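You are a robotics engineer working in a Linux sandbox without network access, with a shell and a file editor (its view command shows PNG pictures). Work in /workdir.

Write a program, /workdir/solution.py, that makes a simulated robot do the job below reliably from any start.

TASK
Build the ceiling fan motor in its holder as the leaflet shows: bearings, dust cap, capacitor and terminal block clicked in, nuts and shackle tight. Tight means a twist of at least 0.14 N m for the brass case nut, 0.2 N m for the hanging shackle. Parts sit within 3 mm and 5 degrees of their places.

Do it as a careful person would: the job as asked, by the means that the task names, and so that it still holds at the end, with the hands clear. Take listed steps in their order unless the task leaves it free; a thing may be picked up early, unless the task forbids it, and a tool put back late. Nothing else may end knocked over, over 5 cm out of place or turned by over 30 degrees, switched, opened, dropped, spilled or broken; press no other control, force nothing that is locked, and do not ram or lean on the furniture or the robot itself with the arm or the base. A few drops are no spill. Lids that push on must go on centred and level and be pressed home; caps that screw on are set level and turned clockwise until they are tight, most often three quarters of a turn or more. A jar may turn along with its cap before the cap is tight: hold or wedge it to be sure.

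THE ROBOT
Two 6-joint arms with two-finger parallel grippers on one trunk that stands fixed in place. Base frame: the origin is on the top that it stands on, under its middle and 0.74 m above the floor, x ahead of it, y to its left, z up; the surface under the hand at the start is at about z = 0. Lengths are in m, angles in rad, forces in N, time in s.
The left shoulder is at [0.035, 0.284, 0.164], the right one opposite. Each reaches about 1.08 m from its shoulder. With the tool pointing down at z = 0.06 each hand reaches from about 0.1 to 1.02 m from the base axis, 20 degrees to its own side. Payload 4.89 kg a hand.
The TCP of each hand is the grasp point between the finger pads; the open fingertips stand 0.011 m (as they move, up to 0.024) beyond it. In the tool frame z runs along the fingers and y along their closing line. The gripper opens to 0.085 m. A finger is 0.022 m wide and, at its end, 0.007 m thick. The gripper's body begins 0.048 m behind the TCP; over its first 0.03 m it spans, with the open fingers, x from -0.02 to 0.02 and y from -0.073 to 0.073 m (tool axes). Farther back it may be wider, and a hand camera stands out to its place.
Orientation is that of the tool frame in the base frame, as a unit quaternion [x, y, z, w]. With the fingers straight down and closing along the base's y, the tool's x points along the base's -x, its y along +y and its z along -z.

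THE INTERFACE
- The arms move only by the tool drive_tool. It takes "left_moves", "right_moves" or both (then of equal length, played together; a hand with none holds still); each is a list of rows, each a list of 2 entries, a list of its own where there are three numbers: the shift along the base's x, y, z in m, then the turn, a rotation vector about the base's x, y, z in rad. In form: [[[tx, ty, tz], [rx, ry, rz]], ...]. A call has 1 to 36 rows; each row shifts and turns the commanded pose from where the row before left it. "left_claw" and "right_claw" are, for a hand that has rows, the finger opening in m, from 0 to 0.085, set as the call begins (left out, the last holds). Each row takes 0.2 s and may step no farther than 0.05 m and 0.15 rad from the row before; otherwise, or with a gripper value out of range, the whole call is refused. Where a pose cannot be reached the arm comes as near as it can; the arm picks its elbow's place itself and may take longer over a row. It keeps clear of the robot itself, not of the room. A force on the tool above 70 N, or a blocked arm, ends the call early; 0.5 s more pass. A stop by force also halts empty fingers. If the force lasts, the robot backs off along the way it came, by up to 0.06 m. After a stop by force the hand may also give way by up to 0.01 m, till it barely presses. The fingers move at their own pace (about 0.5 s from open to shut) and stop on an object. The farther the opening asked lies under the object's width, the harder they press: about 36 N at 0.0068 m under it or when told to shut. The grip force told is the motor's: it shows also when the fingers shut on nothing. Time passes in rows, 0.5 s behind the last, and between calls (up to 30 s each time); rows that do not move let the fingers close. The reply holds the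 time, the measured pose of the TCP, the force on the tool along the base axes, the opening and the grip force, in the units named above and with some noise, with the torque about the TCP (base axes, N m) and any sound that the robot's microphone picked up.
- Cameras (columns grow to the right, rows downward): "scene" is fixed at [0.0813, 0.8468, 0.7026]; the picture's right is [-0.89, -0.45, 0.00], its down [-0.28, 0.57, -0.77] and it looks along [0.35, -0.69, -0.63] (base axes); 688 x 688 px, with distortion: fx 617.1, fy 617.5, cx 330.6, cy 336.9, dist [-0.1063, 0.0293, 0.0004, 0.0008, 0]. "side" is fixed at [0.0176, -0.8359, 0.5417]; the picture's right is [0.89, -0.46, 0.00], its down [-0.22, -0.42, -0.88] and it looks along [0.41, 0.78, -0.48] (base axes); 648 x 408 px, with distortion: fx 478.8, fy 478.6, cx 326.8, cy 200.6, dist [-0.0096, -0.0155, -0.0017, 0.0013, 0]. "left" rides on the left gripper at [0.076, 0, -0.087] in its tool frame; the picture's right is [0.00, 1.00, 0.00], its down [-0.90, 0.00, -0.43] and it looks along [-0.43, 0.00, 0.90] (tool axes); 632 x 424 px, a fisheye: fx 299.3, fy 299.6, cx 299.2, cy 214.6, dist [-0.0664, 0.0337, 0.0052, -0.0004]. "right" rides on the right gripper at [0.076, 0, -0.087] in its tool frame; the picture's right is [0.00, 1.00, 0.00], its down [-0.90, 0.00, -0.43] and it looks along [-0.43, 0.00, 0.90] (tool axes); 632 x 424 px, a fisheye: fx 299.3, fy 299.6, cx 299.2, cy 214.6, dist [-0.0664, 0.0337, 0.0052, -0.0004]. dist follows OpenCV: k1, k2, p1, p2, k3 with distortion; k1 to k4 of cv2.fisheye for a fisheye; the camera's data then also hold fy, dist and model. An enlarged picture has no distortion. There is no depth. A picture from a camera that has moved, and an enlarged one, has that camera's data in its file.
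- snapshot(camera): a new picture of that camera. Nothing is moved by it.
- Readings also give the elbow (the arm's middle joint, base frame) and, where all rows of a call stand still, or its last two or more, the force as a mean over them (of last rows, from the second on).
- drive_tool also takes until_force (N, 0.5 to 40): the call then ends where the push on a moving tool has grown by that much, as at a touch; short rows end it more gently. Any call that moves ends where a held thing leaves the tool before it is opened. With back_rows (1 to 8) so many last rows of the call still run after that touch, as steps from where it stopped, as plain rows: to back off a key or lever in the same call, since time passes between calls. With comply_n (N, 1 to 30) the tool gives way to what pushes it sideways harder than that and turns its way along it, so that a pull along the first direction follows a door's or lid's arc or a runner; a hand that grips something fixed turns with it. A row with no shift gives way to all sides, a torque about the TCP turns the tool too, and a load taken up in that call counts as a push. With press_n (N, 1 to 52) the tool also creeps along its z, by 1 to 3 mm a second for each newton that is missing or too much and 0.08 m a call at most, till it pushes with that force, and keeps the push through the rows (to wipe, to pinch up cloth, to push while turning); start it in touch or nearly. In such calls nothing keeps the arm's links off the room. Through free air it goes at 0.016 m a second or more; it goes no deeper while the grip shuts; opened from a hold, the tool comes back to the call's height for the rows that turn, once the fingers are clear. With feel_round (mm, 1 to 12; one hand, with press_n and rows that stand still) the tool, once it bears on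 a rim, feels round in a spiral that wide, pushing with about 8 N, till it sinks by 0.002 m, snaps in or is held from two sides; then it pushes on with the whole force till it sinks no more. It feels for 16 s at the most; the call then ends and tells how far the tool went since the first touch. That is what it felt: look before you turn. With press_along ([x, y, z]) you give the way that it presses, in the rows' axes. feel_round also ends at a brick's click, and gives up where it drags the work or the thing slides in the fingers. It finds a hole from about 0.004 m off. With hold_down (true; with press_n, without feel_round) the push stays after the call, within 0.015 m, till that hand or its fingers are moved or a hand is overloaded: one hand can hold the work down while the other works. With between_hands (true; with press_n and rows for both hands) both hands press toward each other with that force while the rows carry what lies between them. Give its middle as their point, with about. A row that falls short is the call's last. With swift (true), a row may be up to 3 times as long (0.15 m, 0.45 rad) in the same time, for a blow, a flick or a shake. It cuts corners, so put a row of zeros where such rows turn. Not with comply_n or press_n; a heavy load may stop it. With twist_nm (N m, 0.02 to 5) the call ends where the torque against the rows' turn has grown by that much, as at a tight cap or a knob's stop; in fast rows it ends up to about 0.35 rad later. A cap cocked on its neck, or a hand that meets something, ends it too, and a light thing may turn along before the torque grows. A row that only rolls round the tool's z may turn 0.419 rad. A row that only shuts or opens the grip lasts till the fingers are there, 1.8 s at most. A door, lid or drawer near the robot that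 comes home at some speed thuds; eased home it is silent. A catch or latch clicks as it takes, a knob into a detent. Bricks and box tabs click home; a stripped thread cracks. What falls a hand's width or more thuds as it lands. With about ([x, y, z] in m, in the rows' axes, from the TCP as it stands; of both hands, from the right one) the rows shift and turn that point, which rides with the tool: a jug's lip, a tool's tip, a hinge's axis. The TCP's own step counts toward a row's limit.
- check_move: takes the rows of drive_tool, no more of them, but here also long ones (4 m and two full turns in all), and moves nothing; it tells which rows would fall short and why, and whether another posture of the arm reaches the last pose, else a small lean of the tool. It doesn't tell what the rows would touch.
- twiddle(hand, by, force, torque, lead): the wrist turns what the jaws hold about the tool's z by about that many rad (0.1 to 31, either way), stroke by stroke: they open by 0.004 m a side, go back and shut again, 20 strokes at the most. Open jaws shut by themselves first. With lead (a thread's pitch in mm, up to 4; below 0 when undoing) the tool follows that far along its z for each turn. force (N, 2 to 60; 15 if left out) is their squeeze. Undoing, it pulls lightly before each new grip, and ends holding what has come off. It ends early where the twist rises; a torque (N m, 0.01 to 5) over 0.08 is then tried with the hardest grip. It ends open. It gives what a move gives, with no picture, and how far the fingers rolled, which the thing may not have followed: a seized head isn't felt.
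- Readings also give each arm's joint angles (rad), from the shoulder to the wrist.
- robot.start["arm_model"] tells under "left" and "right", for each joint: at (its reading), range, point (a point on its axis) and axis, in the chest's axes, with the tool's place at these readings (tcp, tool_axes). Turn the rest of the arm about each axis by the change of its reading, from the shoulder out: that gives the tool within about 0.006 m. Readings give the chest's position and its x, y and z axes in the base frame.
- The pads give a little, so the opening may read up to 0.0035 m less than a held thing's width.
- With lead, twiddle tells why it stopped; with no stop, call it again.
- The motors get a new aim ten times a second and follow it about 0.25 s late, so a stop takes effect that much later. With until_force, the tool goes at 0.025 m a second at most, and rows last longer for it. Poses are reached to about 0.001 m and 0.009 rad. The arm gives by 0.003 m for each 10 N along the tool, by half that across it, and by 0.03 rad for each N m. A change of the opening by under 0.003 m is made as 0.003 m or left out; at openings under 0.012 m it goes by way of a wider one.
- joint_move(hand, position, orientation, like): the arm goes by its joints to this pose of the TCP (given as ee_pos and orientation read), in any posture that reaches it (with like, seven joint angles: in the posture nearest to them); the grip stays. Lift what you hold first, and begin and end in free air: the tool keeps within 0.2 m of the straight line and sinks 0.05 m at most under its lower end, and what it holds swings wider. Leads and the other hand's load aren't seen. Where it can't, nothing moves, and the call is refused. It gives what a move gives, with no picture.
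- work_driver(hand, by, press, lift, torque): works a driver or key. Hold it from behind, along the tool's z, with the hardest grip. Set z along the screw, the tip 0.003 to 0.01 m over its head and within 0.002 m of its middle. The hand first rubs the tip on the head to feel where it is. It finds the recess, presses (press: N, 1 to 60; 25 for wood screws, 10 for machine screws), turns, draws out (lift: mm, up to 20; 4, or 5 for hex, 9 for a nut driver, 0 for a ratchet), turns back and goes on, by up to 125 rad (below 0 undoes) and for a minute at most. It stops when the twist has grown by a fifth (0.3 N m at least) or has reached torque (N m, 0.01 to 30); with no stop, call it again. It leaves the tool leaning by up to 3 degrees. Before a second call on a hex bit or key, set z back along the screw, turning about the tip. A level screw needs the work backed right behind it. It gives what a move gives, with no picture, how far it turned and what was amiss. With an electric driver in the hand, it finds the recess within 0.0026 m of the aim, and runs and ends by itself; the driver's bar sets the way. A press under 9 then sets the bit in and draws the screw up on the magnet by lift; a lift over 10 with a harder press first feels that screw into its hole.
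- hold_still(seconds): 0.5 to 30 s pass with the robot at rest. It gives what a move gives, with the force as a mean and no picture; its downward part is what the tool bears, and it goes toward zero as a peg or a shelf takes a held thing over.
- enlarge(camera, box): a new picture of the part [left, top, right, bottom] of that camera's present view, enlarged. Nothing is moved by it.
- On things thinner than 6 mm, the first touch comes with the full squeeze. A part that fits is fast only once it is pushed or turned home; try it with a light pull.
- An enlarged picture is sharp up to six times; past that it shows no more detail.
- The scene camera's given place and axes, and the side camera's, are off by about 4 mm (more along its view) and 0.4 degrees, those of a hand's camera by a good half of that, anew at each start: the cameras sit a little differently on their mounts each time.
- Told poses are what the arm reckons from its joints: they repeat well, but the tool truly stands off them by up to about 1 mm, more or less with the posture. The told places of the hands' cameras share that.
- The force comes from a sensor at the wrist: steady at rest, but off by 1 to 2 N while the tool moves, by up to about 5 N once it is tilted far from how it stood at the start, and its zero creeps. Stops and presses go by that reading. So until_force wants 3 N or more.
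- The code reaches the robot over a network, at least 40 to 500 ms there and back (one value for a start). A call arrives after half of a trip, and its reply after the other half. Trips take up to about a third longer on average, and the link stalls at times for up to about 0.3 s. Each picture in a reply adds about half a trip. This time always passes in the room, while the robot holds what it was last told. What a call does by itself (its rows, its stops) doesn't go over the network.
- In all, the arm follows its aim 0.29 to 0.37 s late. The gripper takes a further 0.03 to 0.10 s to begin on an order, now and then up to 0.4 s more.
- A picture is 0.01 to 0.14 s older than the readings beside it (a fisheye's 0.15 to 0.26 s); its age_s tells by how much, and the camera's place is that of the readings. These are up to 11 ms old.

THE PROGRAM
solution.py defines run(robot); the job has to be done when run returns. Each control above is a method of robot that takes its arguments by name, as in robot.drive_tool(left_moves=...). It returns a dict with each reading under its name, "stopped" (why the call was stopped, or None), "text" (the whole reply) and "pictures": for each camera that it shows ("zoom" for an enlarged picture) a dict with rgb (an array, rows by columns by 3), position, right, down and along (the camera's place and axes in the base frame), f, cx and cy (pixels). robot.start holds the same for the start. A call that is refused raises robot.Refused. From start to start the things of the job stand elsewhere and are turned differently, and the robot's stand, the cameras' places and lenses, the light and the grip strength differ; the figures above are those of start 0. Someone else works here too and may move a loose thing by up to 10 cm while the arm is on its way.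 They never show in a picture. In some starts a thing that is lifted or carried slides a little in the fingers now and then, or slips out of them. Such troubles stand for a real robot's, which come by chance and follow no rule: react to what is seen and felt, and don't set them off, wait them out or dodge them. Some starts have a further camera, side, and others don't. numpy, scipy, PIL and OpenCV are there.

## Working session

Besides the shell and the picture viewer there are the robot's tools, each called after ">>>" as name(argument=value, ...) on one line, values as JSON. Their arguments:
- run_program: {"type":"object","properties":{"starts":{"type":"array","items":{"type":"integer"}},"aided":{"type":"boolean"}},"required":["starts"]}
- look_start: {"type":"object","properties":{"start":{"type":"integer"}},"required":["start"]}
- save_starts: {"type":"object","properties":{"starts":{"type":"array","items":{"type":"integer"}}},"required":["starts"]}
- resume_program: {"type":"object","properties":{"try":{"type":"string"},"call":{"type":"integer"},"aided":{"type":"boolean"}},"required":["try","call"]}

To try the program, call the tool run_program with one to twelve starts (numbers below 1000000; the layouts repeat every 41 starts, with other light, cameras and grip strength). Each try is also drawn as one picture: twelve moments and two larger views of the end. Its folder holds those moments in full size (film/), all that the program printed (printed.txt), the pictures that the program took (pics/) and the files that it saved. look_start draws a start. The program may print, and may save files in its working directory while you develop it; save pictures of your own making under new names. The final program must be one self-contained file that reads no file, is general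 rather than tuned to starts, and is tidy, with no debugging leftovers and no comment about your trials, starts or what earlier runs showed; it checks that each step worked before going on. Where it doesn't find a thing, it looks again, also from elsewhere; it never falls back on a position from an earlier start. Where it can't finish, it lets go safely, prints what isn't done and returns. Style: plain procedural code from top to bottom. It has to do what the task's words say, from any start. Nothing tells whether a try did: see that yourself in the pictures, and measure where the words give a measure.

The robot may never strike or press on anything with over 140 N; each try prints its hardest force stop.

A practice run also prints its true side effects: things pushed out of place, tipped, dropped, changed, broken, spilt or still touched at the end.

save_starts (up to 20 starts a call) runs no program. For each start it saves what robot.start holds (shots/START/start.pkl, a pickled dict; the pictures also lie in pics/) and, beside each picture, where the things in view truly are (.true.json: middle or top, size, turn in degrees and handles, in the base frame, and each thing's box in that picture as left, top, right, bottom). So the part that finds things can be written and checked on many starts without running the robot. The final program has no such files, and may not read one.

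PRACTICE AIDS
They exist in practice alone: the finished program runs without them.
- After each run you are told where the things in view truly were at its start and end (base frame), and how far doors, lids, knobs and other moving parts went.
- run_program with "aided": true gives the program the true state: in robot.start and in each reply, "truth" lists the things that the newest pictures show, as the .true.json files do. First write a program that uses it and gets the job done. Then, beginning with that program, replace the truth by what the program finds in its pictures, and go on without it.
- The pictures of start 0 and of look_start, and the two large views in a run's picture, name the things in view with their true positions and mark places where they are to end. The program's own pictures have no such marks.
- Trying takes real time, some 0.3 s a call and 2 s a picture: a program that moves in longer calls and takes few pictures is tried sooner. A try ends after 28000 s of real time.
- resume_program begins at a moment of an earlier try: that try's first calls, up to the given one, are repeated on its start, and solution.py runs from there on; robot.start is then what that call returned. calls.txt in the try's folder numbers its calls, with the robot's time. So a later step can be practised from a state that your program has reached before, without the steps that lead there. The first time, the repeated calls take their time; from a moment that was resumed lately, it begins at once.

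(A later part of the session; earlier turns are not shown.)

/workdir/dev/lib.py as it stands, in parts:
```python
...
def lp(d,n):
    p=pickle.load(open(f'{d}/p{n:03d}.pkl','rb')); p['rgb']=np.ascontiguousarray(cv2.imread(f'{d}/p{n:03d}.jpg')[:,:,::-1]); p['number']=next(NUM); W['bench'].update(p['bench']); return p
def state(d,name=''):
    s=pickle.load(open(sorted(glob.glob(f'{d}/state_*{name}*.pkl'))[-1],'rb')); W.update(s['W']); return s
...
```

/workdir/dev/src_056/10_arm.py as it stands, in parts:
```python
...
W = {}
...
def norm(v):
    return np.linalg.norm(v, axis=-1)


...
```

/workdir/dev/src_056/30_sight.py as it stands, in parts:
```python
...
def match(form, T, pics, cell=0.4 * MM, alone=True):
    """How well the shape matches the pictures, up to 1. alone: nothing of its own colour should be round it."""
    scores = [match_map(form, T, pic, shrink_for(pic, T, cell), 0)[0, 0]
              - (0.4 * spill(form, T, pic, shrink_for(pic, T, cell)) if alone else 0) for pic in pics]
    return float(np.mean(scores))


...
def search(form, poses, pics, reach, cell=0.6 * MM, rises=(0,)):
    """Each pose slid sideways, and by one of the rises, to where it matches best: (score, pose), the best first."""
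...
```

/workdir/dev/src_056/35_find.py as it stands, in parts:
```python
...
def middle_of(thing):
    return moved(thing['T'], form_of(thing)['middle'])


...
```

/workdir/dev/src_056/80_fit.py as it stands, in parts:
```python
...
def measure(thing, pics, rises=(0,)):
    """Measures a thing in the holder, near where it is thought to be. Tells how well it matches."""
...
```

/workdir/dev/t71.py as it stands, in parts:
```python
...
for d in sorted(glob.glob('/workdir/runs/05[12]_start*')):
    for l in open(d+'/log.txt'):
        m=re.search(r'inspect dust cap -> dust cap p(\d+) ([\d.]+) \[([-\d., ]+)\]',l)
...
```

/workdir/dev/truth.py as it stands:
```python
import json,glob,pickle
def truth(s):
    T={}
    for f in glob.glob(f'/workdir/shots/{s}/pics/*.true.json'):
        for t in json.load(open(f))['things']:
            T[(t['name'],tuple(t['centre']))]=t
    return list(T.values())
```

```bash
cd /workdir && cat dev/show.py | head -20; R=056 python3 dev/show.py 4 400 32:183 32:184 32:185 32:186 34:184 34:185 34:186 32:192; grep -n "" runs/056_start32/calls.txt | sed -n 775,786p | cut -c1-250
```

```text
import sys,cv2,numpy as np
# show.py cols size start:n ... (run prefix in env R)
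import os
cols,size=int(sys.argv[1]),int(sys.argv[2]); ims=[]
for a in sys.argv[3:]:
    s,n=a.split(':'); d=s if '_' in s else f"{os.environ.get('R','036')}_start{s}"
    im=cv2.imread(f'/workdir/runs/{d}/p{int(n):03d}.jpg'); im=(255*(cv2.resize(im,(size,size),interpolation=3)/255.)**.8).astype(np.uint8)
    cv2.putText(im,a,(2,14),0,.5,(0,255,255),1); ims.append(im)
while len(ims)%cols: ims.append(0*ims[0])
cv2.imwrite('/workdir/dev/m.png',np.vstack([np.hstack(ims[i:i+cols]) for i in range(0,len(ims),cols)]))
775:775 1785.5 s enlarge
776:776 1788.4 s drive_tool
777:777 1790.1 s drive_tool
778:778 1791.6 s drive_tool
779:779 1793.2 s drive_tool
780:780 1794.7 s drive_tool
781:781 1796.1 s drive_tool
782:782 1797.7 s drive_tool
783:783 1799.4 s drive_tool
784:784 1803.5 s drive_tool
785:785 1803.6 s enlarge
786:786 1805.4 s drive_tool
```

View /workdir/dev/m.png

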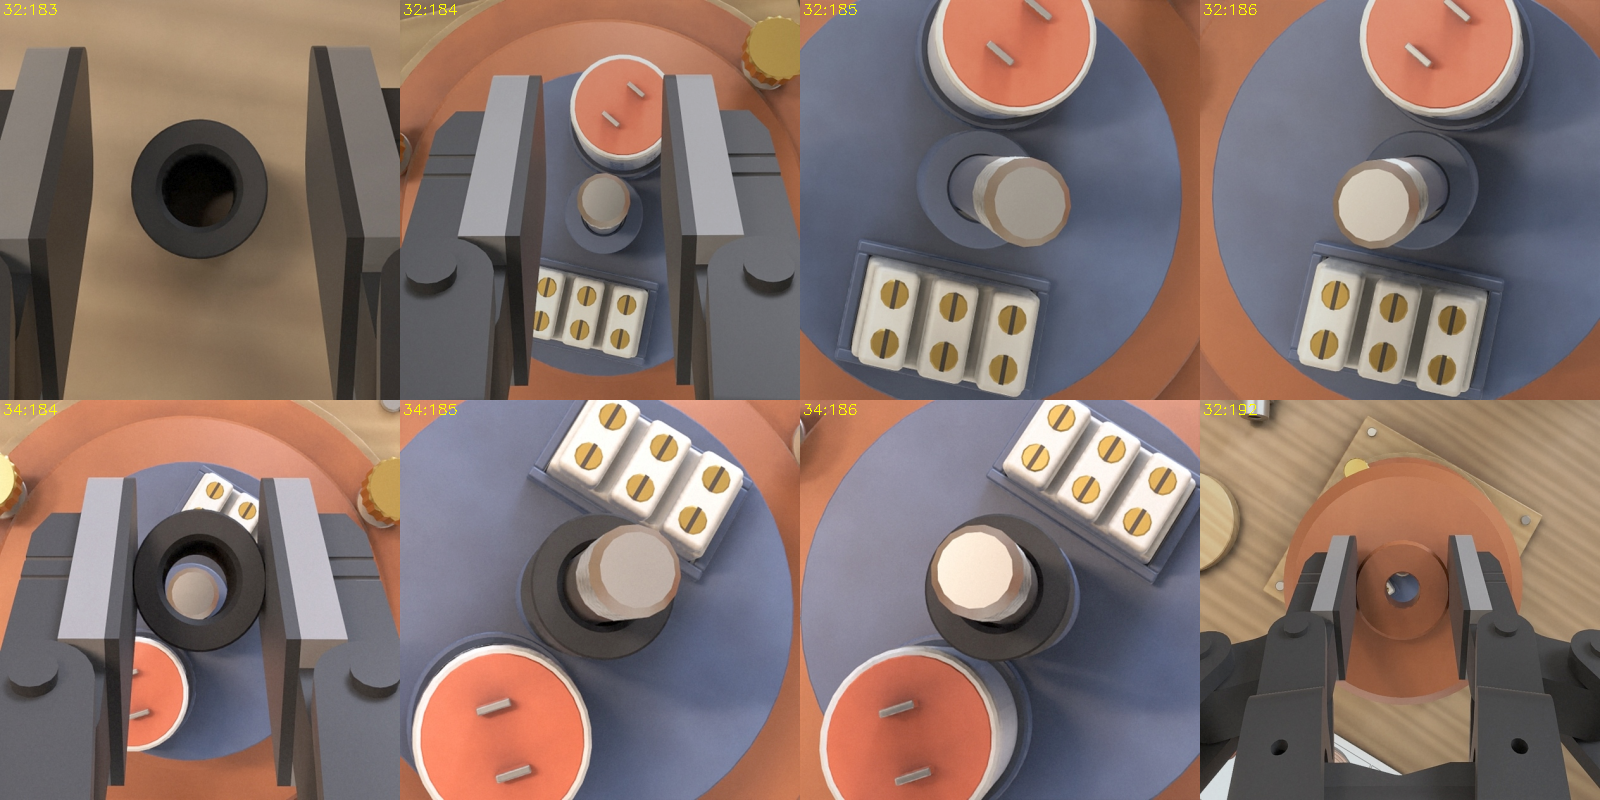

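```bash
cd /workdir && cat src/30_sight.py; grep -n "PAINTS" -A22 src/20_shapes.py | head -60
```

```text
# ---------------------------------------------------------------- pictures and matching shapes to them

def project(pic, points):
    v = (points - pic['eye']) @ pic['axes'].T
    return v[..., :2] / v[..., 2:] * pic['f'] + pic['centre']


def ray_at(pic, uv):
    return unit(np.r_[(np.asarray(uv) - pic['centre']) / pic['f'], 1] @ pic['axes'])


def on_level(pic, uv, z):
    ray = ray_at(pic, uv)
    return pic['eye'] + ray * (z - pic['eye'][2]) / ray[2]


def in_view(pic, points, border=4):
    uv = project(pic, points)
    ahead = (points - pic['eye']) @ pic['axes'][2] > 0.02
    return ahead & (uv.min(-1) > border) & (uv.max(-1) < len(pic['rgb']) - 1 - border)


def hidden(eye, points, faces):
    """Which points lie behind one of the faces, seen from the eye."""
    corners = (faces - eye).astype(np.float32)
    normals = np.cross(corners[:, 2] - corners[:, 0], corners[:, 3] - corners[:, 1])
    front = (normals * corners[:, 0]).sum(1) < 0
    corners, normals = corners[front], normals[front]
    rays = ((points - eye) * (1 - 0.0006 / norm(points - eye))[:, None]).astype(np.float32)
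    hit = rays @ normals.T < (normals * corners[:, 0]).sum(1)
    for i in range(4):
        hit &= rays @ np.cross(corners[:, i], corners[:, i - 1] - corners[:, i]).T >= 0
    return hit.any(1)


def seen(form, T, pic, points):
    """Which of a shape's points (in its own frame) the picture shows."""
    world = moved(T, points)
    good = in_view(pic, world)
    good[good] = ~hidden(moved(inverse(T), pic['eye']), points[good], form['faces'])
    for screen in pic['screens']:
        good[good] = ~hidden(pic['eye'], world[good], screen)
    return good


def thinned(rows, most):
    return rows if len(rows) <= most else rows[(np.arange(most) * 0.618034 % 1 * len(rows)).astype(int)]


def outline(form, T, pic, most=900):
    """The shape's edges in the picture: their points, pixels, normals in the picture and lengths."""
    e = form['edges']
    to_eye = moved(inverse(T), pic['eye']) - e[:, :3]
    one, two = (e[:, 6:9] * to_eye).sum(1) > 0, (e[:, 9:12] * to_eye).sum(1) > 0
    e = thinned(e[(one != two) | (one & (e[:, 12] > 0))], most)
    e = e[seen(form, T, pic, e[:, :3])]
    points = moved(T, e[:, :3])
    uv = project(pic, points)
    along = project(pic, points + e[:, 3:6] @ T[:3, :3].T * MM) - uv
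    return points, uv, unit(along)[:, ::-1] * [1, -1], norm(along) * e[:, 13]


def painted(form, T, pic, most=300):
    """The shape's painted skin in the picture: pixels, paints and areas."""
    s = form['skin']
    facing = (s[:, 3:6] * unit(moved(inverse(T), pic['eye']) - s[:, :3])).sum(1)
    s = thinned(np.c_[s, facing][(facing > 0.1) & (s[:, 7] > 0)], most)
    s = s[seen(form, T, pic, s[:, :3])]
    return project(pic, moved(T, s[:, :3])), s[:, 7].astype(int), s[:, 6] * s[:, 8]


def tones(rgb):
    r, g, b = np.moveaxis(rgb.astype(np.float32) + 4, -1, 0)
    return np.stack([np.log(r + g + b), np.log(r / g), np.log(g / b)], -1)


def paint_map(tone, paint):
    """How well each pixel's tone matches a paint, from 0 to 1."""
    out = np.ones(tone.shape[:-1], np.float32)
    for i, ((low, high), soft) in enumerate(zip(PAINTS[paint], (0.3, 0.08, 0.1))):
        out *= np.clip(np.minimum(tone[..., i] - low, high - tone[..., i]) / soft + 0.5, 0, 1)
    return out


def make_layer(pic, scale, name):
    if name == 'soft':
        return cv2.GaussianBlur(np.sqrt(pic['rgb'].astype(np.float32) + 4), (0, 0), scale)
    small = cv2.resize(pic['rgb'].astype(np.float32), None, fx=1 / scale, fy=1 / scale, interpolation=cv2.INTER_AREA)
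    if name == 'edges':
        soft = cv2.GaussianBlur(np.sqrt(small + 4), (0, 0), 0.7)
        gx, gy = cv2.Sobel(soft, -1, 1, 0) / 8, cv2.Sobel(soft, -1, 0, 1) / 8
        xx, xy, yy = (gx * gx).sum(2), (gx * gy).sum(2), (gy * gy).sum(2)
        out = np.dstack([xx - yy, 2 * xy]) / (xx + yy + 0.06 + 0.12 * np.sqrt(xx + yy))[..., None]
    else:
        out = paint_map(tones(cv2.GaussianBlur(small, (0, 0), 0.7)) - W['bench'][pic['hand']], name)[..., None]
    return np.pad(out, ((64, 64), (64, 64), (0, 0)))


def layer(pic, scale, name):
    """A map of the picture: blurred by scale ('soft'), or shrunk by it: its edges' doubled direction or a paint's share."""
    kept, key = W['layers'], (pic['number'], scale, name)
    kept[key] = kept.pop(key) if key in kept else make_layer(pic, scale, name)
    while sum(image.nbytes for image in kept.values()) > 6e7:
        del kept[next(iter(kept))]
    return kept[key]


def slide_sum(image, uv, weights, shrink, reach):
    """The weighted sum of a layer at the pixels, for every shift of them up to reach."""
    u, v = np.round((uv + 0.5) / shrink - 0.5).astype(int).T + 64 - reach
    windows = np.lib.stride_tricks.sliding_window_view(image, (2 * reach + 1,) * 2, (0, 1))
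    batches = [slice(first, first + 100) for first in range(0, len(uv), 100)]
    return sum(np.tensordot(weights[batch].astype(np.float32), windows[v[batch], u[batch]], 2) for batch in batches)


def match_map(form, T, pic, shrink, reach):
    """How well the shape matches the picture, by edges and by paint, for every shift of it up to reach."""
    _, uv, n, length = outline(form, T, pic, 500)
    if len(uv) < 20:
        return np.zeros((2 * reach + 1,) * 2)
    doubled = np.c_[n[:, 0] ** 2 - n[:, 1] ** 2, 2 * n[:, 0] * n[:, 1]] * (length / length.sum())[:, None]
    score = slide_sum(layer(pic, shrink, 'edges'), uv, doubled, shrink, reach)
    uv, paint, area = painted(form, T, pic)
    if len(uv) < 5:
        return score
    for i in set(paint):
        weights = area[paint == i, None] / area.sum()
        score += 0.7 * slide_sum(layer(pic, shrink, list(PAINTS)[i]), uv[paint == i], weights, shrink, reach)
    return score / 1.7


def shrink_for(pic, T, cell):
    return max(1, int(round(cell * pic['f'] / norm(T[:3, 3] - pic['eye']))))


def spill(form, T, pic, shrink):
    """How much of the shape's main paint the picture shows just outside its outline."""
    points, uv, n, length = outline(form, T, pic, 150)
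    side = np.c_[n, np.zeros(len(n))] @ pic['axes'] * 2.2 * MM
    beside = np.vstack([points + side, points - side])
    behind = moved(inverse(T), beside + unit(beside - pic['eye']) * 2 * form['size'])
    free = in_view(pic, beside) & ~hidden(moved(inverse(T), pic['eye']), behind, form['faces'])
    free[free] = ~hidden(pic['eye'], moved(T, behind[free]), pic['screens'][0])
    if free.sum() < 5 or form['paint'] in ('any', 'wood'):
        return 0.
    weights = np.tile(length, 2)[free, None]
    return slide_sum(layer(pic, shrink, form['paint']), project(pic, beside[free]), weights / weights.sum(), shrink, 0)[0, 0]


def match(form, T, pics, cell=0.4 * MM, alone=True):
    """How well the shape matches the pictures, up to 1. alone: nothing of its own colour should be round it."""
    scores = [match_map(form, T, pic, shrink_for(pic, T, cell), 0)[0, 0]
              - (0.4 * spill(form, T, pic, shrink_for(pic, T, cell)) if alone else 0) for pic in pics]
    return float(np.mean(scores))


def evidence(form, T, pic):
    """The match, beyond what chance gives, weighted by how much of the picture the outline runs through."""
    cells = np.round(outline(form, T, pic, 9000)[1] / shrink_for(pic, T, 2 * MM))
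    return (match(form, T, [pic]) - 0.2) * len(np.unique(cells, axis=0))


def search(form, poses, pics, reach, cell=0.6 * MM, rises=(0,)):
    """Each pose slid sideways, and by one of the rises, to where it matches best: (score, pose), the best first."""
    middle = np.mean([moved(T, form['middle']) for T in poses], 0)
    across = np.arange(-int(reach / cell), int(reach / cell) + 1) * cell
    shifts = np.stack(np.meshgrid(across, across, rises), -1).reshape(-1, 3)
    maps = []
    for pic in pics:
        shrink = shrink_for(pic, frame(middle), cell)
        uv = np.clip(np.round((project(pic, middle + shifts) - project(pic, middle)) / shrink), -62, 62).astype(int)
        maps.append((pic, shrink, np.abs(uv).max(), uv + np.abs(uv).max()))
    found = []
    for T in poses:
        score = np.mean([match_map(form, T, pic, shrink, cells)[uv[:, 1], uv[:, 0]] for pic, shrink, cells, uv in maps], 0)
        found.append((float(score.max()), shifted(T, shifts[score.argmax()])))
    return sorted(found, key=lambda item: -item[0])


def edge_offsets(form, T, pic, reach):
    """For the shape's edge points: which way and how far (m) the picture's nearest edge lies, and a weight."""
    points, uv, n, length = outline(form, T, pic)
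    if len(points) < 20:
        return np.zeros((0, 3)), np.zeros((0, 3)), np.zeros(0), np.zeros(0)
    scale = pic['f'] / np.median((points - pic['eye']) @ pic['axes'][2])
    sigma = max(reach * scale, 1.)
    step = max(0.5, sigma / 5)
    blur = round(max(0.7, step), 1)
    d = np.arange(-14, 15) * step
    profile = 0
    for side in (-2, 0, 2):
        at = (uv[:, None] + d[:, None] * n[:, None] + side * n[:, None, ::-1] * [1, -1]).astype(np.float32)
        profile = profile + cv2.remap(layer(pic, blur, 'soft'), at, None, cv2.INTER_LINEAR, borderMode=cv2.BORDER_REPLICATE)
    slope = norm(profile[:, 2:] - profile[:, :-2]) / (6 * step) * max(blur, 1)
    before, here, after, d = slope[:, :-2], slope[:, 1:-1], slope[:, 2:], d[2:-2]
    merit = (here >= before) * (here > after) * here ** 2 / (here ** 2 + 0.06) * np.exp(-0.5 * (d / sigma) ** 2)
    i, j = np.arange(len(points)), merit.argmax(1)
    offset = d[j] + step * 0.5 * (after - before)[i, j] / np.maximum((2 * here - before - after)[i, j], 1e-6)
    v = (points - pic['eye']) @ pic['axes'].T
    way = np.c_[n, -(n * v[:, :2]).sum(1) / v[:, 2]] @ pic['axes']
    return points, way, np.clip(offset, d[0], d[-1]) * v[:, 2] / pic['f'], merit[i, j] * length / length.sum()


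def robust_step(J, offset, weight, reach, prior, drift):
    """The least squares step that moves edges by their offsets, held back by a prior, with outliers faded out."""
    step = np.zeros(J.shape[1])
    for _ in range(4):
        w = weight / (1 + ((offset - J @ step) / (0.5 * reach)) ** 2) * 40 / (0.15 * MM) ** 2
        step = np.linalg.solve(J.T @ (J * w[:, None]) + prior, J.T @ (w * offset) - prior @ drift)
    return step


def fit(form, T, pics, slack, axes=np.eye(3), reaches=(1.2, 0.8, 0.5, 0.35, 0.25)):
    """The pose near T that puts the shape's edges on those of the pictures.

    slack: how far it may be from T, in mm along and degrees about the three axes."""
    both = np.kron(np.eye(2), axes)
    prior = both @ np.diag((np.array(slack) * np.repeat([MM, np.pi / 180], 3)) ** -2.) @ both.T
    drift = np.zeros(6)
    for reach in reaches:
        middle = moved(T, form['middle'])
        points, way, offset, weight = map(np.concatenate, zip(*[edge_offsets(form, T, p, reach * MM) for p in pics]))
        step = robust_step(np.c_[way, np.cross(points - middle, way)], offset, weight, reach * MM, prior, drift)
        T = shifted(turned(T, step[3:], middle), step[:3])
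        drift += step
    return T
51:                                      np.full(sides, list(PAINTS).index(paint[i]))])
52-    edges, skin = np.vstack(edges), np.vstack(skin)
53-    cloud = np.vstack([edges[edges[:, 12] > 0, :3], skin[:, :3]])
54-    cloud = cloud[np.unique(np.round(cloud / step / MM), axis=0, return_index=True)[1]]
55-    low, high = cloud.min(0), cloud.max(0)
56-    return dict(faces=np.vstack(faces), edges=edges, skin=skin, cloud=cloud, middle=(low + high) / 2,
57-                height=high[2], size=norm(cloud - (low + high) / 2).max(),
58:                paint=list(PAINTS)[np.argmax(np.bincount(skin[:, 7].astype(int), skin[:, 6] * (skin[:, 7] > 0)))])
59-
60-
61-# Each paint's ranges of log brightness, log red/green and log green/blue, against those of the bench top.
62:PAINTS = {'any': None,
63-          'brass': ((-1.6, 1.2), (-0.3, 0.25), (0.22, 2.0)),
64-          'yellow': ((-0.2, 1.0), (-0.25, 0.1), (0.2, 1.2)),
65-          'copper': ((-1.0, 0.6), (0.18, 0.8), (-0.1, 0.5)),
66-          'coil': ((-1.5, 0.6), (0.2, 1.0), (0.1, 1.5)),
67-          'red': ((-0.6, 0.95), (0.06, 1.0), (-0.6, -0.03)),
68-          'blue': ((-0.7, 0.85), (-1.0, -0.28), (-1.3, -0.5)),
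69-          'navy': ((-1.3, 0.1), (-0.6, -0.17), (-0.9, -0.33)),
70-          'black': ((-3.5, -0.65), (-0.5, 0.03), (-0.6, -0.03)),
71-          'rubber': ((-3.5, 0.0), (-0.4, -0.03), (-0.5, -0.07)),
72-          'white': ((-0.05, 1.3), (-0.45, -0.06), (-0.5, -0.05)),
73-          'steel': ((-0.4, 1.2), (-0.45, -0.09), (-0.55, -0.1)),
74-          'iron': ((-1.5, 0.2), (-0.45, -0.09), (-0.55, -0.1)),
75-          'grey': ((-3.5, 1.2), (-0.45, -0.07), (-0.55, -0.08)),
76-          'metal': ((-0.75, 1.2), (-0.45, -0.05), (-0.55, -0.07)),
77-          'wood': ((-1.0, 0.6), (-0.09, 0.1), (-0.11, 0.17))}
78-
79-STUD_RADIUS = 73
80-STUDS = [level(a)[:2] * STUD_RADIUS for a in np.radians([0, 120, 240])]
81-FLANGE, STUD_TOP = 44, 64
82-RAIL, WASHER_PITCH = 3.2, 46
83-
84-
```

```bash
cd /workdir && cat src/60_grip.py; cat dev/t74.py
```

```text
# ---------------------------------------------------------------- choosing a grip

# Of each part, in mm: half its width at the grip, the stretch of its height that the pads may touch and how low they
# may reach as it is fitted. Then in degrees the least, the best and the greatest lean of the hand for fitting it.
GRIPS = {'red bearing': (16, 0, 10, 5, (-30, 10, 50)),
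         'rotor ring': (6.2, 3, 17, 9, (-30, 0, 30)),
         'stator': (4.9, 116, 148, 100, (-50, 0, 50)),
         'spacer': (10.7, 0, 14, 3, (-60, 40, 60)),
         'cover': (22, 25, 36.5, 26.5, (30, 40, 60)),
         'washer': (8, 0, 2, -4.5, (-20, 0, 30)),
         'nut': (9.9, 16, 28, 14, (0, 0, 0)),
         'blue bearing': (17.5, 0, 11, 5, (20, 40, 60)),
         'dust cap': (25, 0, 11, 1.5, (20, 40, 60)),
         'carrier plate': (9.4, 11, 27.8, 11.5, (0, 30, 60)),
         'terminal block': (15, 0, 11.5, 6, (-40, 0, 40)),
         'capacitor': (12.6, 18, 38, 18, (-50, 0, 50)),
         'sleeve': (9.4, 8, 27, 8, (0, 30, 60)),
         'canopy': (14.8, 56, 68, 57.5, (0, 30, 50)),
         'shackle': (16.2, 32, 53, 28, (0, 0, 0))}
FINGER_ROOM = 0.004
STEEPEST = np.radians(62)


def stations(kind, T):
    """Where the part can be gripped: a frame whose y is the closing line, the width, and the length along z to touch."""
    half, low, high = np.array(GRIPS[kind][:3]) * MM
    middle, found = (low + high) / 2 * UP, []
    for yaw in range(0, 360, 90 if kind in ('terminal block', 'shackle') else 15):
        R = rot(np.radians(yaw) * UP)
        width = {'terminal block': 0.0154, 'shackle': 0.0266}.get(kind, 2 * half) if yaw % 180 else 2 * half
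        for out in (0.0537, -0.0537) if kind == 'rotor ring' else (0,):
            found.append((frame(middle + out * R[:, 1], R), width, high - low))
    if abs(T[2, 2]) < 0.5 and kind in ('nut', 'spacer', 'sleeve', 'capacitor', 'shackle'):
        length, up = W['shapes'][kind]['height'], unit(T[2, :3] * [1, 1, 0])
        found += [(frame(length / 2 * UP, np.c_[cross(way, up), way, up]), length, 0.01) for way in (UP, -UP)]
    return found


def seat_pads(S, width, length, lean, floors, aside):
    """The tool's pose on the part that gives the pads the best touch at a station, and the length of that touch.

    floors: planes (normal, height) in the part's frame that the pads stay above. aside: where on the pads it lies."""
    R, tip = S[:3, :3] @ downward(0, lean), finger_reach(width)
    x, z = (grid.ravel() * MM for grid in np.meshgrid([aside / MM] if aside else np.arange(-12, 12.1), np.arange(-15, 40, 0.5)))
    corners = box_corners(hand_boxes(width + 2 * FINGER_ROOM, width)[:2]).reshape(-1, 3)
    along = np.linspace(-0.5, 0.5, 25) * length
    across, depth = x[:, None] + along * np.sin(lean), tip - z[:, None] + along * np.cos(lean)
    touching = (abs(across) < 0.0095) * (depth > 0.0025) * (depth < 0.0355)
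    for normal, height in floors:
        n = normal @ R
        touching *= ((corners @ n).min() - x * n[0] - z * n[2] + normal @ S[:3, 3] > height - 1e-5)[:, None]
    firm = length * np.mean(touching * np.minimum(1, 0.3 + depth / 0.008), 1)
    i = np.argmax((firm - 0.2 * abs(x) + 0.02 * z + 1) * (firm > 0))
    return frame(S[:3, 3] - R @ (x[i], 0, z[i]), R), length * touching[i].mean()


def neighbours(thing, gap):
    """The loose parts within this gap of the thing, the nearest first."""
    tree = cKDTree(cloud_of(thing))
    gaps = [(tree.query(cloud_of(other))[0].min(), other) for other in W['things'] if other.get('loose') and other is not thing]
    return [other for distance, other in sorted(gaps, key=lambda item: item[0]) if distance < gap]


def crowd_round(thing):
    """The parts near the thing that could be moved aside."""
    return [other for other in neighbours(thing, 0.05) if other['kind'] != 'washer']


def corner_grips(washer):
    """Grips on a washer that lies flat on something: the pads' lower corners come down on that and pinch it at its widest.

    The hand leans far, unless it lacks the room and nothing can be moved aside."""
    T, grips = frame(middle_of(washer) - 0.001 * UP), []
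    for yaw, lean in product(np.radians(range(0, 360, 15)), (55, 45) if crowd_round(washer) else (55, 45, 35, 20)):
        R, corner = downward(yaw, np.radians(lean)), (lean - 15) / 30 * MM * level(yaw) + 0.0015 * UP
        grips.append(dict(cost=6 - lean / 10 + 10 * abs(washer['T'][:3, 2] @ R[:, 1]), T=T, width=0.016, lean=lean, corner=True,
                          G=frame(corner - R @ (-0.011, 0, finger_reach(0.016)), R)))
    return grips


def grips_on(thing, fitting, thorough):
    """Grips on the part as it lies, each with a cost. With fitting, only those with which it can be fitted.

    With thorough, also those that take it with the pads' edges or high up."""
    kind, grips = thing['kind'], []
    floor, (least, best, most) = GRIPS[kind][3] * MM, GRIPS[kind][4]
    ground = max(0.001, cloud_of(thing)[:, 2].min() + (floor if kind == 'washer' else 0.0015))
    rises, asides = ((0, 0.005, 0.0115), (0, -0.005, 0.005, -0.008, 0.008)) if thorough else ((0, 0.005), (0,))
    if kind == 'washer':
        rises, asides = (0, 0.0055), (-0.004,) if fitting else (0, -0.004, 0.004, -0.007, 0.007)
        grips += corner_grips(thing) if not fitting and abs(thing['T'][2, 2]) > 0.93 else []
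    flipped = turned(thing['T'], thing['T'][:3, 0] * np.pi, middle_of(thing))
    for T in (thing['T'], flipped) if kind in REVERSIBLE else (thing['T'],):
        seats = {}
        for S, width, length in stations(kind, T):
            slope, lengthwise = abs(T[2, :3] @ S[:3, 1]), S[2, 2] < 0.9
            for lean in range(least, most + 1, 10) if fitting else range(-170, 181, 10):
                steep = np.pi - tilt_of(T[:3, :3] @ S[:3, :3] @ downward(0, np.radians(lean)))
                if steep > STEEPEST or slope > 0.6 or (fitting and (lengthwise or (kind == 'shackle' and width > 0.03))):
                    continue
                for rise, aside in product(rises, asides):
                    floors = [(T[2, :3], ground + rise - T[2, 3])]
                    floors += [(UP, floor if fitting else min(floor, 0.0015))] * (abs(lean) < 62 and not lengthwise)
                    key = (lean, rise, aside, width, *np.round(T[2, :3] @ S[:3, :3], 2))
                    if key not in seats:
                        G, touch = seat_pads(S, width, length, np.radians(lean), floors, aside)
                        seats[key] = inverse(S) @ G, touch
                    G, touch = seats[key]
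                    if touch > min(0.002, 0.4 * length) and not (grips and np.allclose(grips[-1]['G'], S @ G)):
                        cost = 0.3 * steep ** 2 + 2 * slope + 20 * rise + 30 * abs(aside) + 0.004 / (touch + 0.002)
                        grips.append(dict(cost=cost + 0.01 * abs(lean - best) * fitting, T=T, S=S, G=S @ G, width=width, lean=lean))
    return grips


def boxes_for(grip):
    return hand_boxes(grip['width'] + 2 * FINGER_ROOM, grip['width'])


def hover_height(thing, T, width):
    """How far the hand has to rise from its grip for the fingertips to be well above the part."""
    tips = moved(T, box_corners(hand_boxes(width)[:2]))[..., 2].min()
    return max(cloud_of(thing)[:, 2].max() - tips + 0.012, 0.03)


def crowding(room):
    """The cost of having so little room."""
    return np.inf if room < 0.0007 else 0.0015 / room


def hand_cost(T, boxes, around):
    """The cost, for its lack of room, of the hand's coming straight down to this pose."""
    cost = 0
    for z in (0, 0.012, 0.03):
        if cost < np.inf:
            cost = max(cost, crowding(room_at(shifted(T, z * UP), boxes, around, most=0.01)))
    return cost


def arm_cost(hand, T, boxes, around, rise):
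    """The cost, for its lack of room, of the arm's taking this pose and rising from it."""
    room = 0.012
    for z in (0, rise, rise / 2):
        q = joints_for(hand, shifted(T, z * UP))
        room = min(room, arm_room(hand, shifted(T, z * UP), boxes, around) or 0)
        if room < 0.002:
            return np.inf
        room = min(room, 0.05 * min(*(q - JOINT_LOW), *(JOINT_HIGH - q)))
    return np.inf if room < 0.002 else 0.004 / room - 0.004 / 0.012


def best_goal(hand, grip, goals, around):
    """Of the (cost, pose) goals for the part the one that suits this grip best: (cost, pose of the tool)."""
    boxes, options, best = boxes_for(grip), [], (np.inf, None)
    for cost, goal in goals:
        T = goal @ grip['G']
        q = joints_for(hand, T)
        if q is not None:
            options.append((cost + 0.1 * abs(q[5]) + 0.1 * abs(q[4] - np.pi / 2), T))
    for cost, T in sorted(options, key=lambda option: option[0]):
        if cost + crowding(0.008) < best[0]:
            cost += hand_cost(T, boxes, around)
            cost += arm_cost(hand, T, boxes, around, 0.09) if cost < best[0] else 0
            if cost < best[0]:
                best = (cost, T)
    return best


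def misses_like(T):
    """How often a grip with about this pose of the tool has gone wrong."""
    return sum(norm((T - M)[:3, 3]) < 0.02 and T[:3, 2] @ M[:3, 2] > 0.9 and abs(T[:3, 1] @ M[:3, 1]) > 0.85 for M in W['misses'])


def plan_grip(thing, goals_for, fitting, thorough=False):
    """The best hand and grip to take the part from where it lies to one of its goals; None if there is none."""
    arounds = {(hand, park): scene(hand, [thing], park) for hand in HANDS for park in range(len(PARKS))}
    own, costs = np.float32(thinned(form_of(thing)['cloud'], 1500).T), hand_costs(middle_of(thing))
    options = [(grip['cost'] + missed + costs[hand] + 0.3 * (W['parked'][OTHER[hand]] != park), hand, park, grip)
               for grip in grips_on(thing, fitting, thorough) for missed in [misses_like(grip['T'] @ grip['G'])]
               for hand, park in arounds]
    ends, best = {}, dict(cost=np.inf)
    for cost, hand, park, grip in sorted(options, key=lambda option: option[0]):
        G, T, boxes, around = grip['G'], grip['T'] @ grip['G'], boxes_for(grip), arounds[hand, park]
        key = (hand, park, *np.round(np.r_[inverse(G)[:3, 3] * 10, G[2, :3], G[0, :3] * (thing['kind'] in KEYED)], 3))
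        if cost + grip.get('crowding', 0.15) + ends.get(key, (0.3,))[0] >= best['cost']:
            continue
        if 'crowding' not in grip:
            nearly_shut = hand_boxes(grip['width'] + 2 * FINGER_ROOM, grip['width'] + 0.003)
            grip['crowding'] = hand_cost(T, boxes, around) if hand_gap(G, nearly_shut, own, 0.002) > 0.0005 else np.inf
        cost += grip['crowding']
        cost += arm_cost(hand, T, boxes, around, hover_height(thing, T, grip['width'])) if cost < best['cost'] else 0
        if cost < best['cost']:
            if key not in ends:
                ends[key] = best_goal(hand, grip, goals_for(hand, grip, around), around)
            if cost + ends[key][0] < best['cost']:
                best = dict(grip, hand=hand, park=park, goal=ends[key][1] @ inverse(G), cost=cost + ends[key][0])
    return best if 'hand' in best else None


def free_spots(thing):
    """For each hand the places on the bench with the most room for setting the part down."""
    tree, spots = cKDTree(scene('right', [thing])['points'][:2].T), {}
    grid = np.array([(x, y, 0) for x in np.arange(0.2, 0.63, 0.015) for y in np.arange(-0.5, 0.45, 0.015)])
    grid = grid[[within_reach('part', spot + (0.06, 0, 0)) and within_reach('part', spot - (0, 0.05, 0))
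                 and spot[0] < W['wall'] - 0.09 and all(norm(spot - bad) > 0.06 for bad in W['awkward']) for spot in grid]]
    room, edge = tree.query(grid[:, :2])[0] - form_of(thing)['size'], W['case']['T'][1, 3] + BENCH_SIDES[0]
    for hand in HANDS:
        reach = norm((grid * MIRROR[hand] - SHOULDER)[:, :2])
        cost = (0.015 / np.clip(room, 1e-4, 0.06) + 5 * np.maximum(0, abs(reach - 0.48) - 0.12) + 0.5 * norm(grid - middle_of(thing))
                + 3 * np.maximum(0, (grid * MIRROR[hand])[:, 1] - 0.1) + 6 * np.maximum(0, edge + 0.16 - grid[:, 1]))
        spots[hand] = []
        for i in np.argsort(cost):
            if len(spots[hand]) < 3 and room[i] > 0.012 and all(norm(grid[i] - spot) > 0.06 for _, spot in spots[hand]):
                spots[hand].append((cost[i], grid[i]))
    return spots


def plan_perch(washer):
    """A plan to set a washer at a free place on the tray's rail, where the pads can reach below it."""
    goals = [(0, frame(spot, rot(np.radians(yaw) * UP))) for spot in W['perches'] for yaw in range(0, 360, 15)
             if all(norm(middle_of(other) - spot) > (0.003 if other is washer else 0.02) for other in known('washer'))]
    return plan_grip(washer, lambda *_: goals, False)


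def plan_move(thing):
    """A plan to set the part down at a free place: upright, or else on its side so that it can be stood up next."""
    kind, spots, boxes = thing['kind'], free_spots(thing), hand_boxes(0.04)
    places = {}
    for hand in HANDS:
        around = scene(hand, [thing], 0)
        places[hand] = [(cost, spot, R) for cost, spot in spots[hand] for R in rest_axes(UPRIGHT, 360, 30)]
        for cost, spot, R in list(places[hand]) if len(KINDS[kind][3]) > 1 else ():
            T = frame(spot + R @ (0.025, 0, 0.025), R @ downward(0, -0.6))
            if hand_cost(T, boxes, around) + arm_cost(hand, T, boxes, around, 0.05) < 0.4 and norm(spot - middle_of(thing)) > 0.02:
                places[hand] += [(cost + 3, spot, R @ rot(ON_SIDE) @ rot(turn * UP)) for turn in (0, np.pi)]

    def goals_for(hand, grip, around):
        S = grip['S'][:3, :3]
        roll = rot(-heading(S[:, 0] if S[2, 2] > 0.9 else S[:, 2]) * UP)
        return [(cost, resting(kind, R @ roll, spot)) for cost, spot, R in places[hand]
                if (R @ roll @ grip['G'][:3, :3])[2, 2] < -np.cos(STEEPEST) and abs(R[2] @ roll @ S[:, 1]) < 0.1]

    return plan_grip(thing, goals_for, False) or plan_grip(thing, goals_for, False, True)
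exec(open('/workdir/dev/lib.py').read())
def log(*a): print(*a)
def why(d,st,kind,near):
    s=state('/workdir/runs/'+d,st)
    W['reading']={h+'_joint angles':np.insert(PARKS[0],2,0) for h in HANDS}
    th=min([t for t in known(kind) if t.get('loose')],key=lambda t:norm(middle_of(t)[:2]-near))
    print(d,mm(middle_of(th)),deg(tilt_of(th['T'])),'case',mm(W['case']['T'][:3,3]))
    print([(t['kind'],mm(middle_of(t))) for t in W['things'] if norm(middle_of(t)-middle_of(th))<0.16])
    return th
if __name__=='__main__':
  for d,st,near in (('053_start26','0313',(0.42,-0.5)),('053_start24','0317',(0.438,-0.4))):
    th=why(d,st,'washer',near)
    for t in known('tray'): print('tray',np.round(t['T'],4), mm(moved(inverse(t['T']),middle_of(th))))
    target=target_for('washer'); print(plan_fit(th,target) is not None)
    gs=grips_on(th,True,False); print(len(gs)); around=scene('right',[th],0)
    own=np.float32(thinned(form_of(th)['cloud'], 1500).T)
    rows=[]
    for g in gs:
        T=g['T']@g['G']; b=boxes_for(g)
        rows.append((room_at(T,b,around,most=0.01),g['lean'],round(float(np.degrees(heading(T[:3,1])))),round(hand_cost(T,b,around),2),round(arm_cost('right',T,b,around,0.03),2),mm(moved(T,box_corners(b[:2]))[...,2].min())))
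    for r in sorted(rows,reverse=True)[:12]: print(mm(r[0]),r[1:])
```

```bash
cd /workdir && cat dev/lib.py | sed -n 1,70p; ls runs/056_start34 | grep state | head -50; nproc
```

```text
import os; os.environ["OPENBLAS_NUM_THREADS"]="1"; import cv2; cv2.setNumThreads(1)
import glob, json, time, os, sys, pickle
for f in sorted(glob.glob('/workdir/src/*.py')): exec(compile(open(f).read(), f, 'exec'))
W['shapes']=SH=build_shapes(); W['bench']={}; W['layers']={}; import itertools; NUM=itertools.count(100000)
def load(f,hand=None):
    c=json.load(open(f[:-4]+'.json')); rgb=np.ascontiguousarray(cv2.imread(f)[:,:,::-1])
    hand=hand or ('left' if 'left' in f else 'right')
    return dict(rgb=rgb,eye=np.array(c['position']),axes=np.array([c['right'],c['down'],c['along']]),f=c['f'],centre=np.array([c['cx'],c['cy']]),screens=[],number=next(NUM),hand=hand,name=f)
def overlay(form,T,pic,size=420,crop=True):
    _,uv,n,l=outline(form,T,pic,3000)
    c=project(pic,moved(T,form['middle'])); r=form['size']*1.15*pic['f']/norm(moved(T,form['middle'])-pic['eye'])
    if not crop: c=np.array([316,316.]); r=316
    k=size/2/r; im=cv2.warpAffine(pic['rgb'][:,:,::-1].copy(),np.array([[k,0,size/2-k*c[0]],[0,k,size/2-k*c[1]]]),(size,size),flags=2)
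    im=(255*(im/255.)**.75).astype(np.uint8)
    for p in (uv-c)*k+size/2: cv2.circle(im,(int(p[0]*8),int(p[1]*8)),6,(0,255,0),-1,cv2.LINE_AA,3)
    return im
def sheet(ims,cols):
    ims=list(ims)
    while len(ims)%cols: ims.append(0*ims[0])
    cv2.imwrite('/workdir/dev/m.png',np.vstack([np.hstack(ims[i:i+cols]) for i in range(0,len(ims),cols)]))
def label(im,t): cv2.putText(im,t,(2,12),0,.42,(0,255,255),1); return im
sys.path.insert(0,'/workdir/dev')
from truth import truth
NAMES={'bright rotor ring':'rotor ring','rewound stator':'stator','brass spacer':'spacer','small copper-brown cover':'cover','case washer':'washer','blue carrier plate':'carrier plate','black rubber sleeve':'sleeve','copper-brown canopy':'canopy','red-sealed bearing':'red bearing','brass case nut':'nut','blue-sealed bearing':'blue bearing','steel dust cap':'dust cap'}
def survey_dir(s): return '/workdir/runs/007_start0' if s==0 else f'/workdir/runs/008_start{s}'
def lp(d,n):
    p=pickle.load(open(f'{d}/p{n:03d}.pkl','rb')); p['rgb']=np.ascontiguousarray(cv2.imread(f'{d}/p{n:03d}.jpg')[:,:,::-1]); p['number']=next(NUM); W['bench'].update(p['bench']); return p
def state(d,name=''):
    s=pickle.load(open(sorted(glob.glob(f'{d}/state_*{name}*.pkl'))[-1],'rb')); W.update(s['W']); return s
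def mm(v): return (np.asarray(v)*1000).round(1).tolist()
def deg(v): return np.degrees(v).round(1).tolist()
state_0052_survey.pkl
state_0064_recovered.pkl
state_0087_red_in.pkl
state_0103_red.pkl
state_0121_rotor_in.pkl
state_0127_rotor.pkl
state_0146_stator_in.pkl
state_0152_stator.pkl
state_0187_spacer_in.pkl
state_0193_spacer.pkl
state_0212_cover_in.pkl
state_0218_cover.pkl
state_0239_washer_in.pkl
state_0245_washer.pkl
state_0264_washer_in.pkl
state_0270_washer.pkl
state_0288_washer_in.pkl
state_0294_washer.pkl
state_0328_nut_in.pkl
state_0411_nut.pkl
state_0445_nut_in.pkl
state_0502_nut.pkl
state_0514_recovered.pkl
state_0548_nut_in.pkl
state_0598_nut.pkl
state_0618_blue_in.pkl
state_0634_blue.pkl
state_0652_dust_in.pkl
state_0668_dust.pkl
state_0686_carrier_in.pkl
state_0692_carrier.pkl
state_0714_terminal_in.pkl
state_0730_terminal.pkl
state_0753_capacitor_in.pkl
state_0770_capacitor.pkl
state_0789_sleeve_in.pkl
state_0795_sleeve.pkl
state_0814_canopy_in.pkl
state_0820_canopy.pkl
state_0869_shackle_in.pkl
state_0939_shackle.pkl
2
```

```bash
cd /workdir && cat > dev/t90.py <<'EOF'
exec(open('/workdir/dev/lib.py').read())
import re
def log(*a): pass
out=[]
for d in sys.argv[1:]:
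    aim=None; lines=open(d+'/log.txt').read().split('\n')
    for i,l in enumerate(lines):
        m=re.match(r'\[(\d+) \d+s\] plan ',l)
        if m:
            nx=next((x for x in lines[i+1:i+4] if '] sight ' in x),None)
            aim=nx and int(re.search(r' p(\d+) ',nx).group(1))
        m=re.match(r'\[(\d+) \d+s\] == checkpoint (\w+)_in',l)
        if m and aim is not None:
            state(d,f'{int(m.group(1)):04d}_{m.group(2)}_in')
            th=[t for t in W['held'].values()][0]; W['held']={}
            real=next((x for x in lines[i+1:] if f"] sight {th['kind']} p" in x),None)
            rs=real and float(re.search(r' p\d+ (-?[\d.]+)',real).group(1))
            pics=[lp(d,aim),lp(d,aim+1)]
            th['T']=th['home']; b=middle_of(th); sc=measure(th,pics,np.arange(-2,9)); off=middle_of(th)-b
            print(os.path.basename(d),th['kind'].replace(' ','_'),rs,round(sc,2),round(norm(off[:2])*1000,1),round(off[2]*1000,1),flush=True)
EOF
(python3 dev/t90.py runs/056_start3[2-7] > /tmp/a1.txt 2>&1 &) ; python3 dev/t90.py runs/056_start3[89] runs/056_start40 runs/056_start6? > /tmp/a2.txt 2>&1; sleep 5; cat /tmp/a1.txt /tmp/a2.txt | python3 -c "
import sys,collections
D=collections.defaultdict(list)
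for l in sys.stdin:
    p=l.split()
    if len(p)!=6: print(l); continue
    D[p[1]].append(p)
for k,v in D.items():
    print(k,'real',sorted(float(p[2]) for p in v if p[2]!='None')[:6],'absent',sorted([(float(p[3]),float(p[4]),float(p[5])) for p in v],reverse=True)[:4])
"
```

```text
red_bearing real [0.92, 0.92, 0.93, 0.93, 0.93, 0.93] absent [(0.31, 1.7, -1.8), (0.3, 1.8, -2.0), (0.29, 2.8, -0.1), (0.29, 2.6, -0.7)]
rotor_ring real [0.54, 0.67, 0.68, 0.71, 0.72, 0.72] absent [(0.34, 0.3, 0.1), (0.16, 0.2, -0.1), (0.15, 0.2, 0.2), (0.15, 0.1, -0.0)]
stator real [0.59, 0.6, 0.6, 0.61, 0.62, 0.65] absent [(0.24, 2.0, 3.3), (0.24, 1.1, 2.9), (0.24, 1.0, 3.1), (0.23, 1.4, 3.4)]
spacer real [0.75, 0.78, 0.78, 0.79, 0.79, 0.8] absent [(0.21, 0.6, -1.2), (0.21, 0.2, 0.3), (0.21, 0.2, -0.0), (0.2, 0.8, -0.2)]
cover real [0.68, 0.69, 0.72, 0.73, 0.73, 0.73] absent [(0.27, 1.2, -1.9), (0.26, 1.2, -1.1), (0.26, 1.1, -2.2), (0.25, 1.3, -0.3)]
washer real [0.72, 0.75, 0.76, 0.78, 0.78, 0.79] absent [(0.18, 5.4, 2.9), (0.14, 0.2, -0.2), (0.13, 0.4, -0.2), (0.13, 0.3, -0.0)]
nut real [0.64, 0.66, 0.67, 0.67, 0.68, 0.68] absent [(0.13, 4.8, -2.0), (0.12, 4.6, -1.7), (0.11, 4.0, -1.5), (0.1, 4.0, -2.1)]
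blue_bearing real [0.91, 0.92, 0.93, 0.93, 0.93, 0.93] absent [(0.38, 0.3, -0.2), (0.38, 0.2, 0.1), (0.37, 0.4, 0.5), (0.37, 0.1, -0.6)]
dust_cap real [0.84, 0.85, 0.85, 0.85, 0.85, 0.85] absent [(0.25, 0.4, -0.4), (0.24, 0.1, -0.3), (0.23, 0.4, -0.3), (0.23, 0.2, -0.1)]
carrier_plate real [0.79, 0.79, 0.79, 0.8, 0.8, 0.81] absent [(0.03, 0.2, -0.0), (0.02, 0.3, -0.0), (0.02, 0.2, 0.1), (0.02, 0.2, 0.1)]
terminal_block real [0.57, 0.6, 0.6, 0.61, 0.62, 0.63] absent [(0.2, 1.6, 3.1), (0.2, 0.9, 0.8), (0.18, 3.4, -2.3), (0.17, 2.0, 0.6)]
capacitor real [0.73, 0.8, 0.81, 0.81, 0.81, 0.82] absent [(0.25, 6.8, -3.0), (0.22, 6.8, -2.3), (0.22, 6.3, -2.6), (0.21, 7.3, -1.8)]
sleeve real [0.55, 0.76, 0.78, 0.78, 0.8, 0.8] absent [(0.61, 0.9, -2.1), (0.58, 1.1, -2.6), (0.55, 1.5, 3.7), (0.53, 0.1, -0.0)]
canopy real [0.56, 0.65, 0.67, 0.68, 0.68, 0.69] absent [(0.26, 0.4, 0.7), (0.26, 0.3, 0.3), (0.26, 0.3, 0.1), (0.25, 0.2, 0.3)]
shackle real [0.56, 0.58, 0.58, 0.59, 0.59, 0.59] absent [(0.1, 2.8, -1.0), (0.08, 5.1, 1.2), (0.08, 3.8, 1.0), (0.08, 1.8, -2.1)]
```

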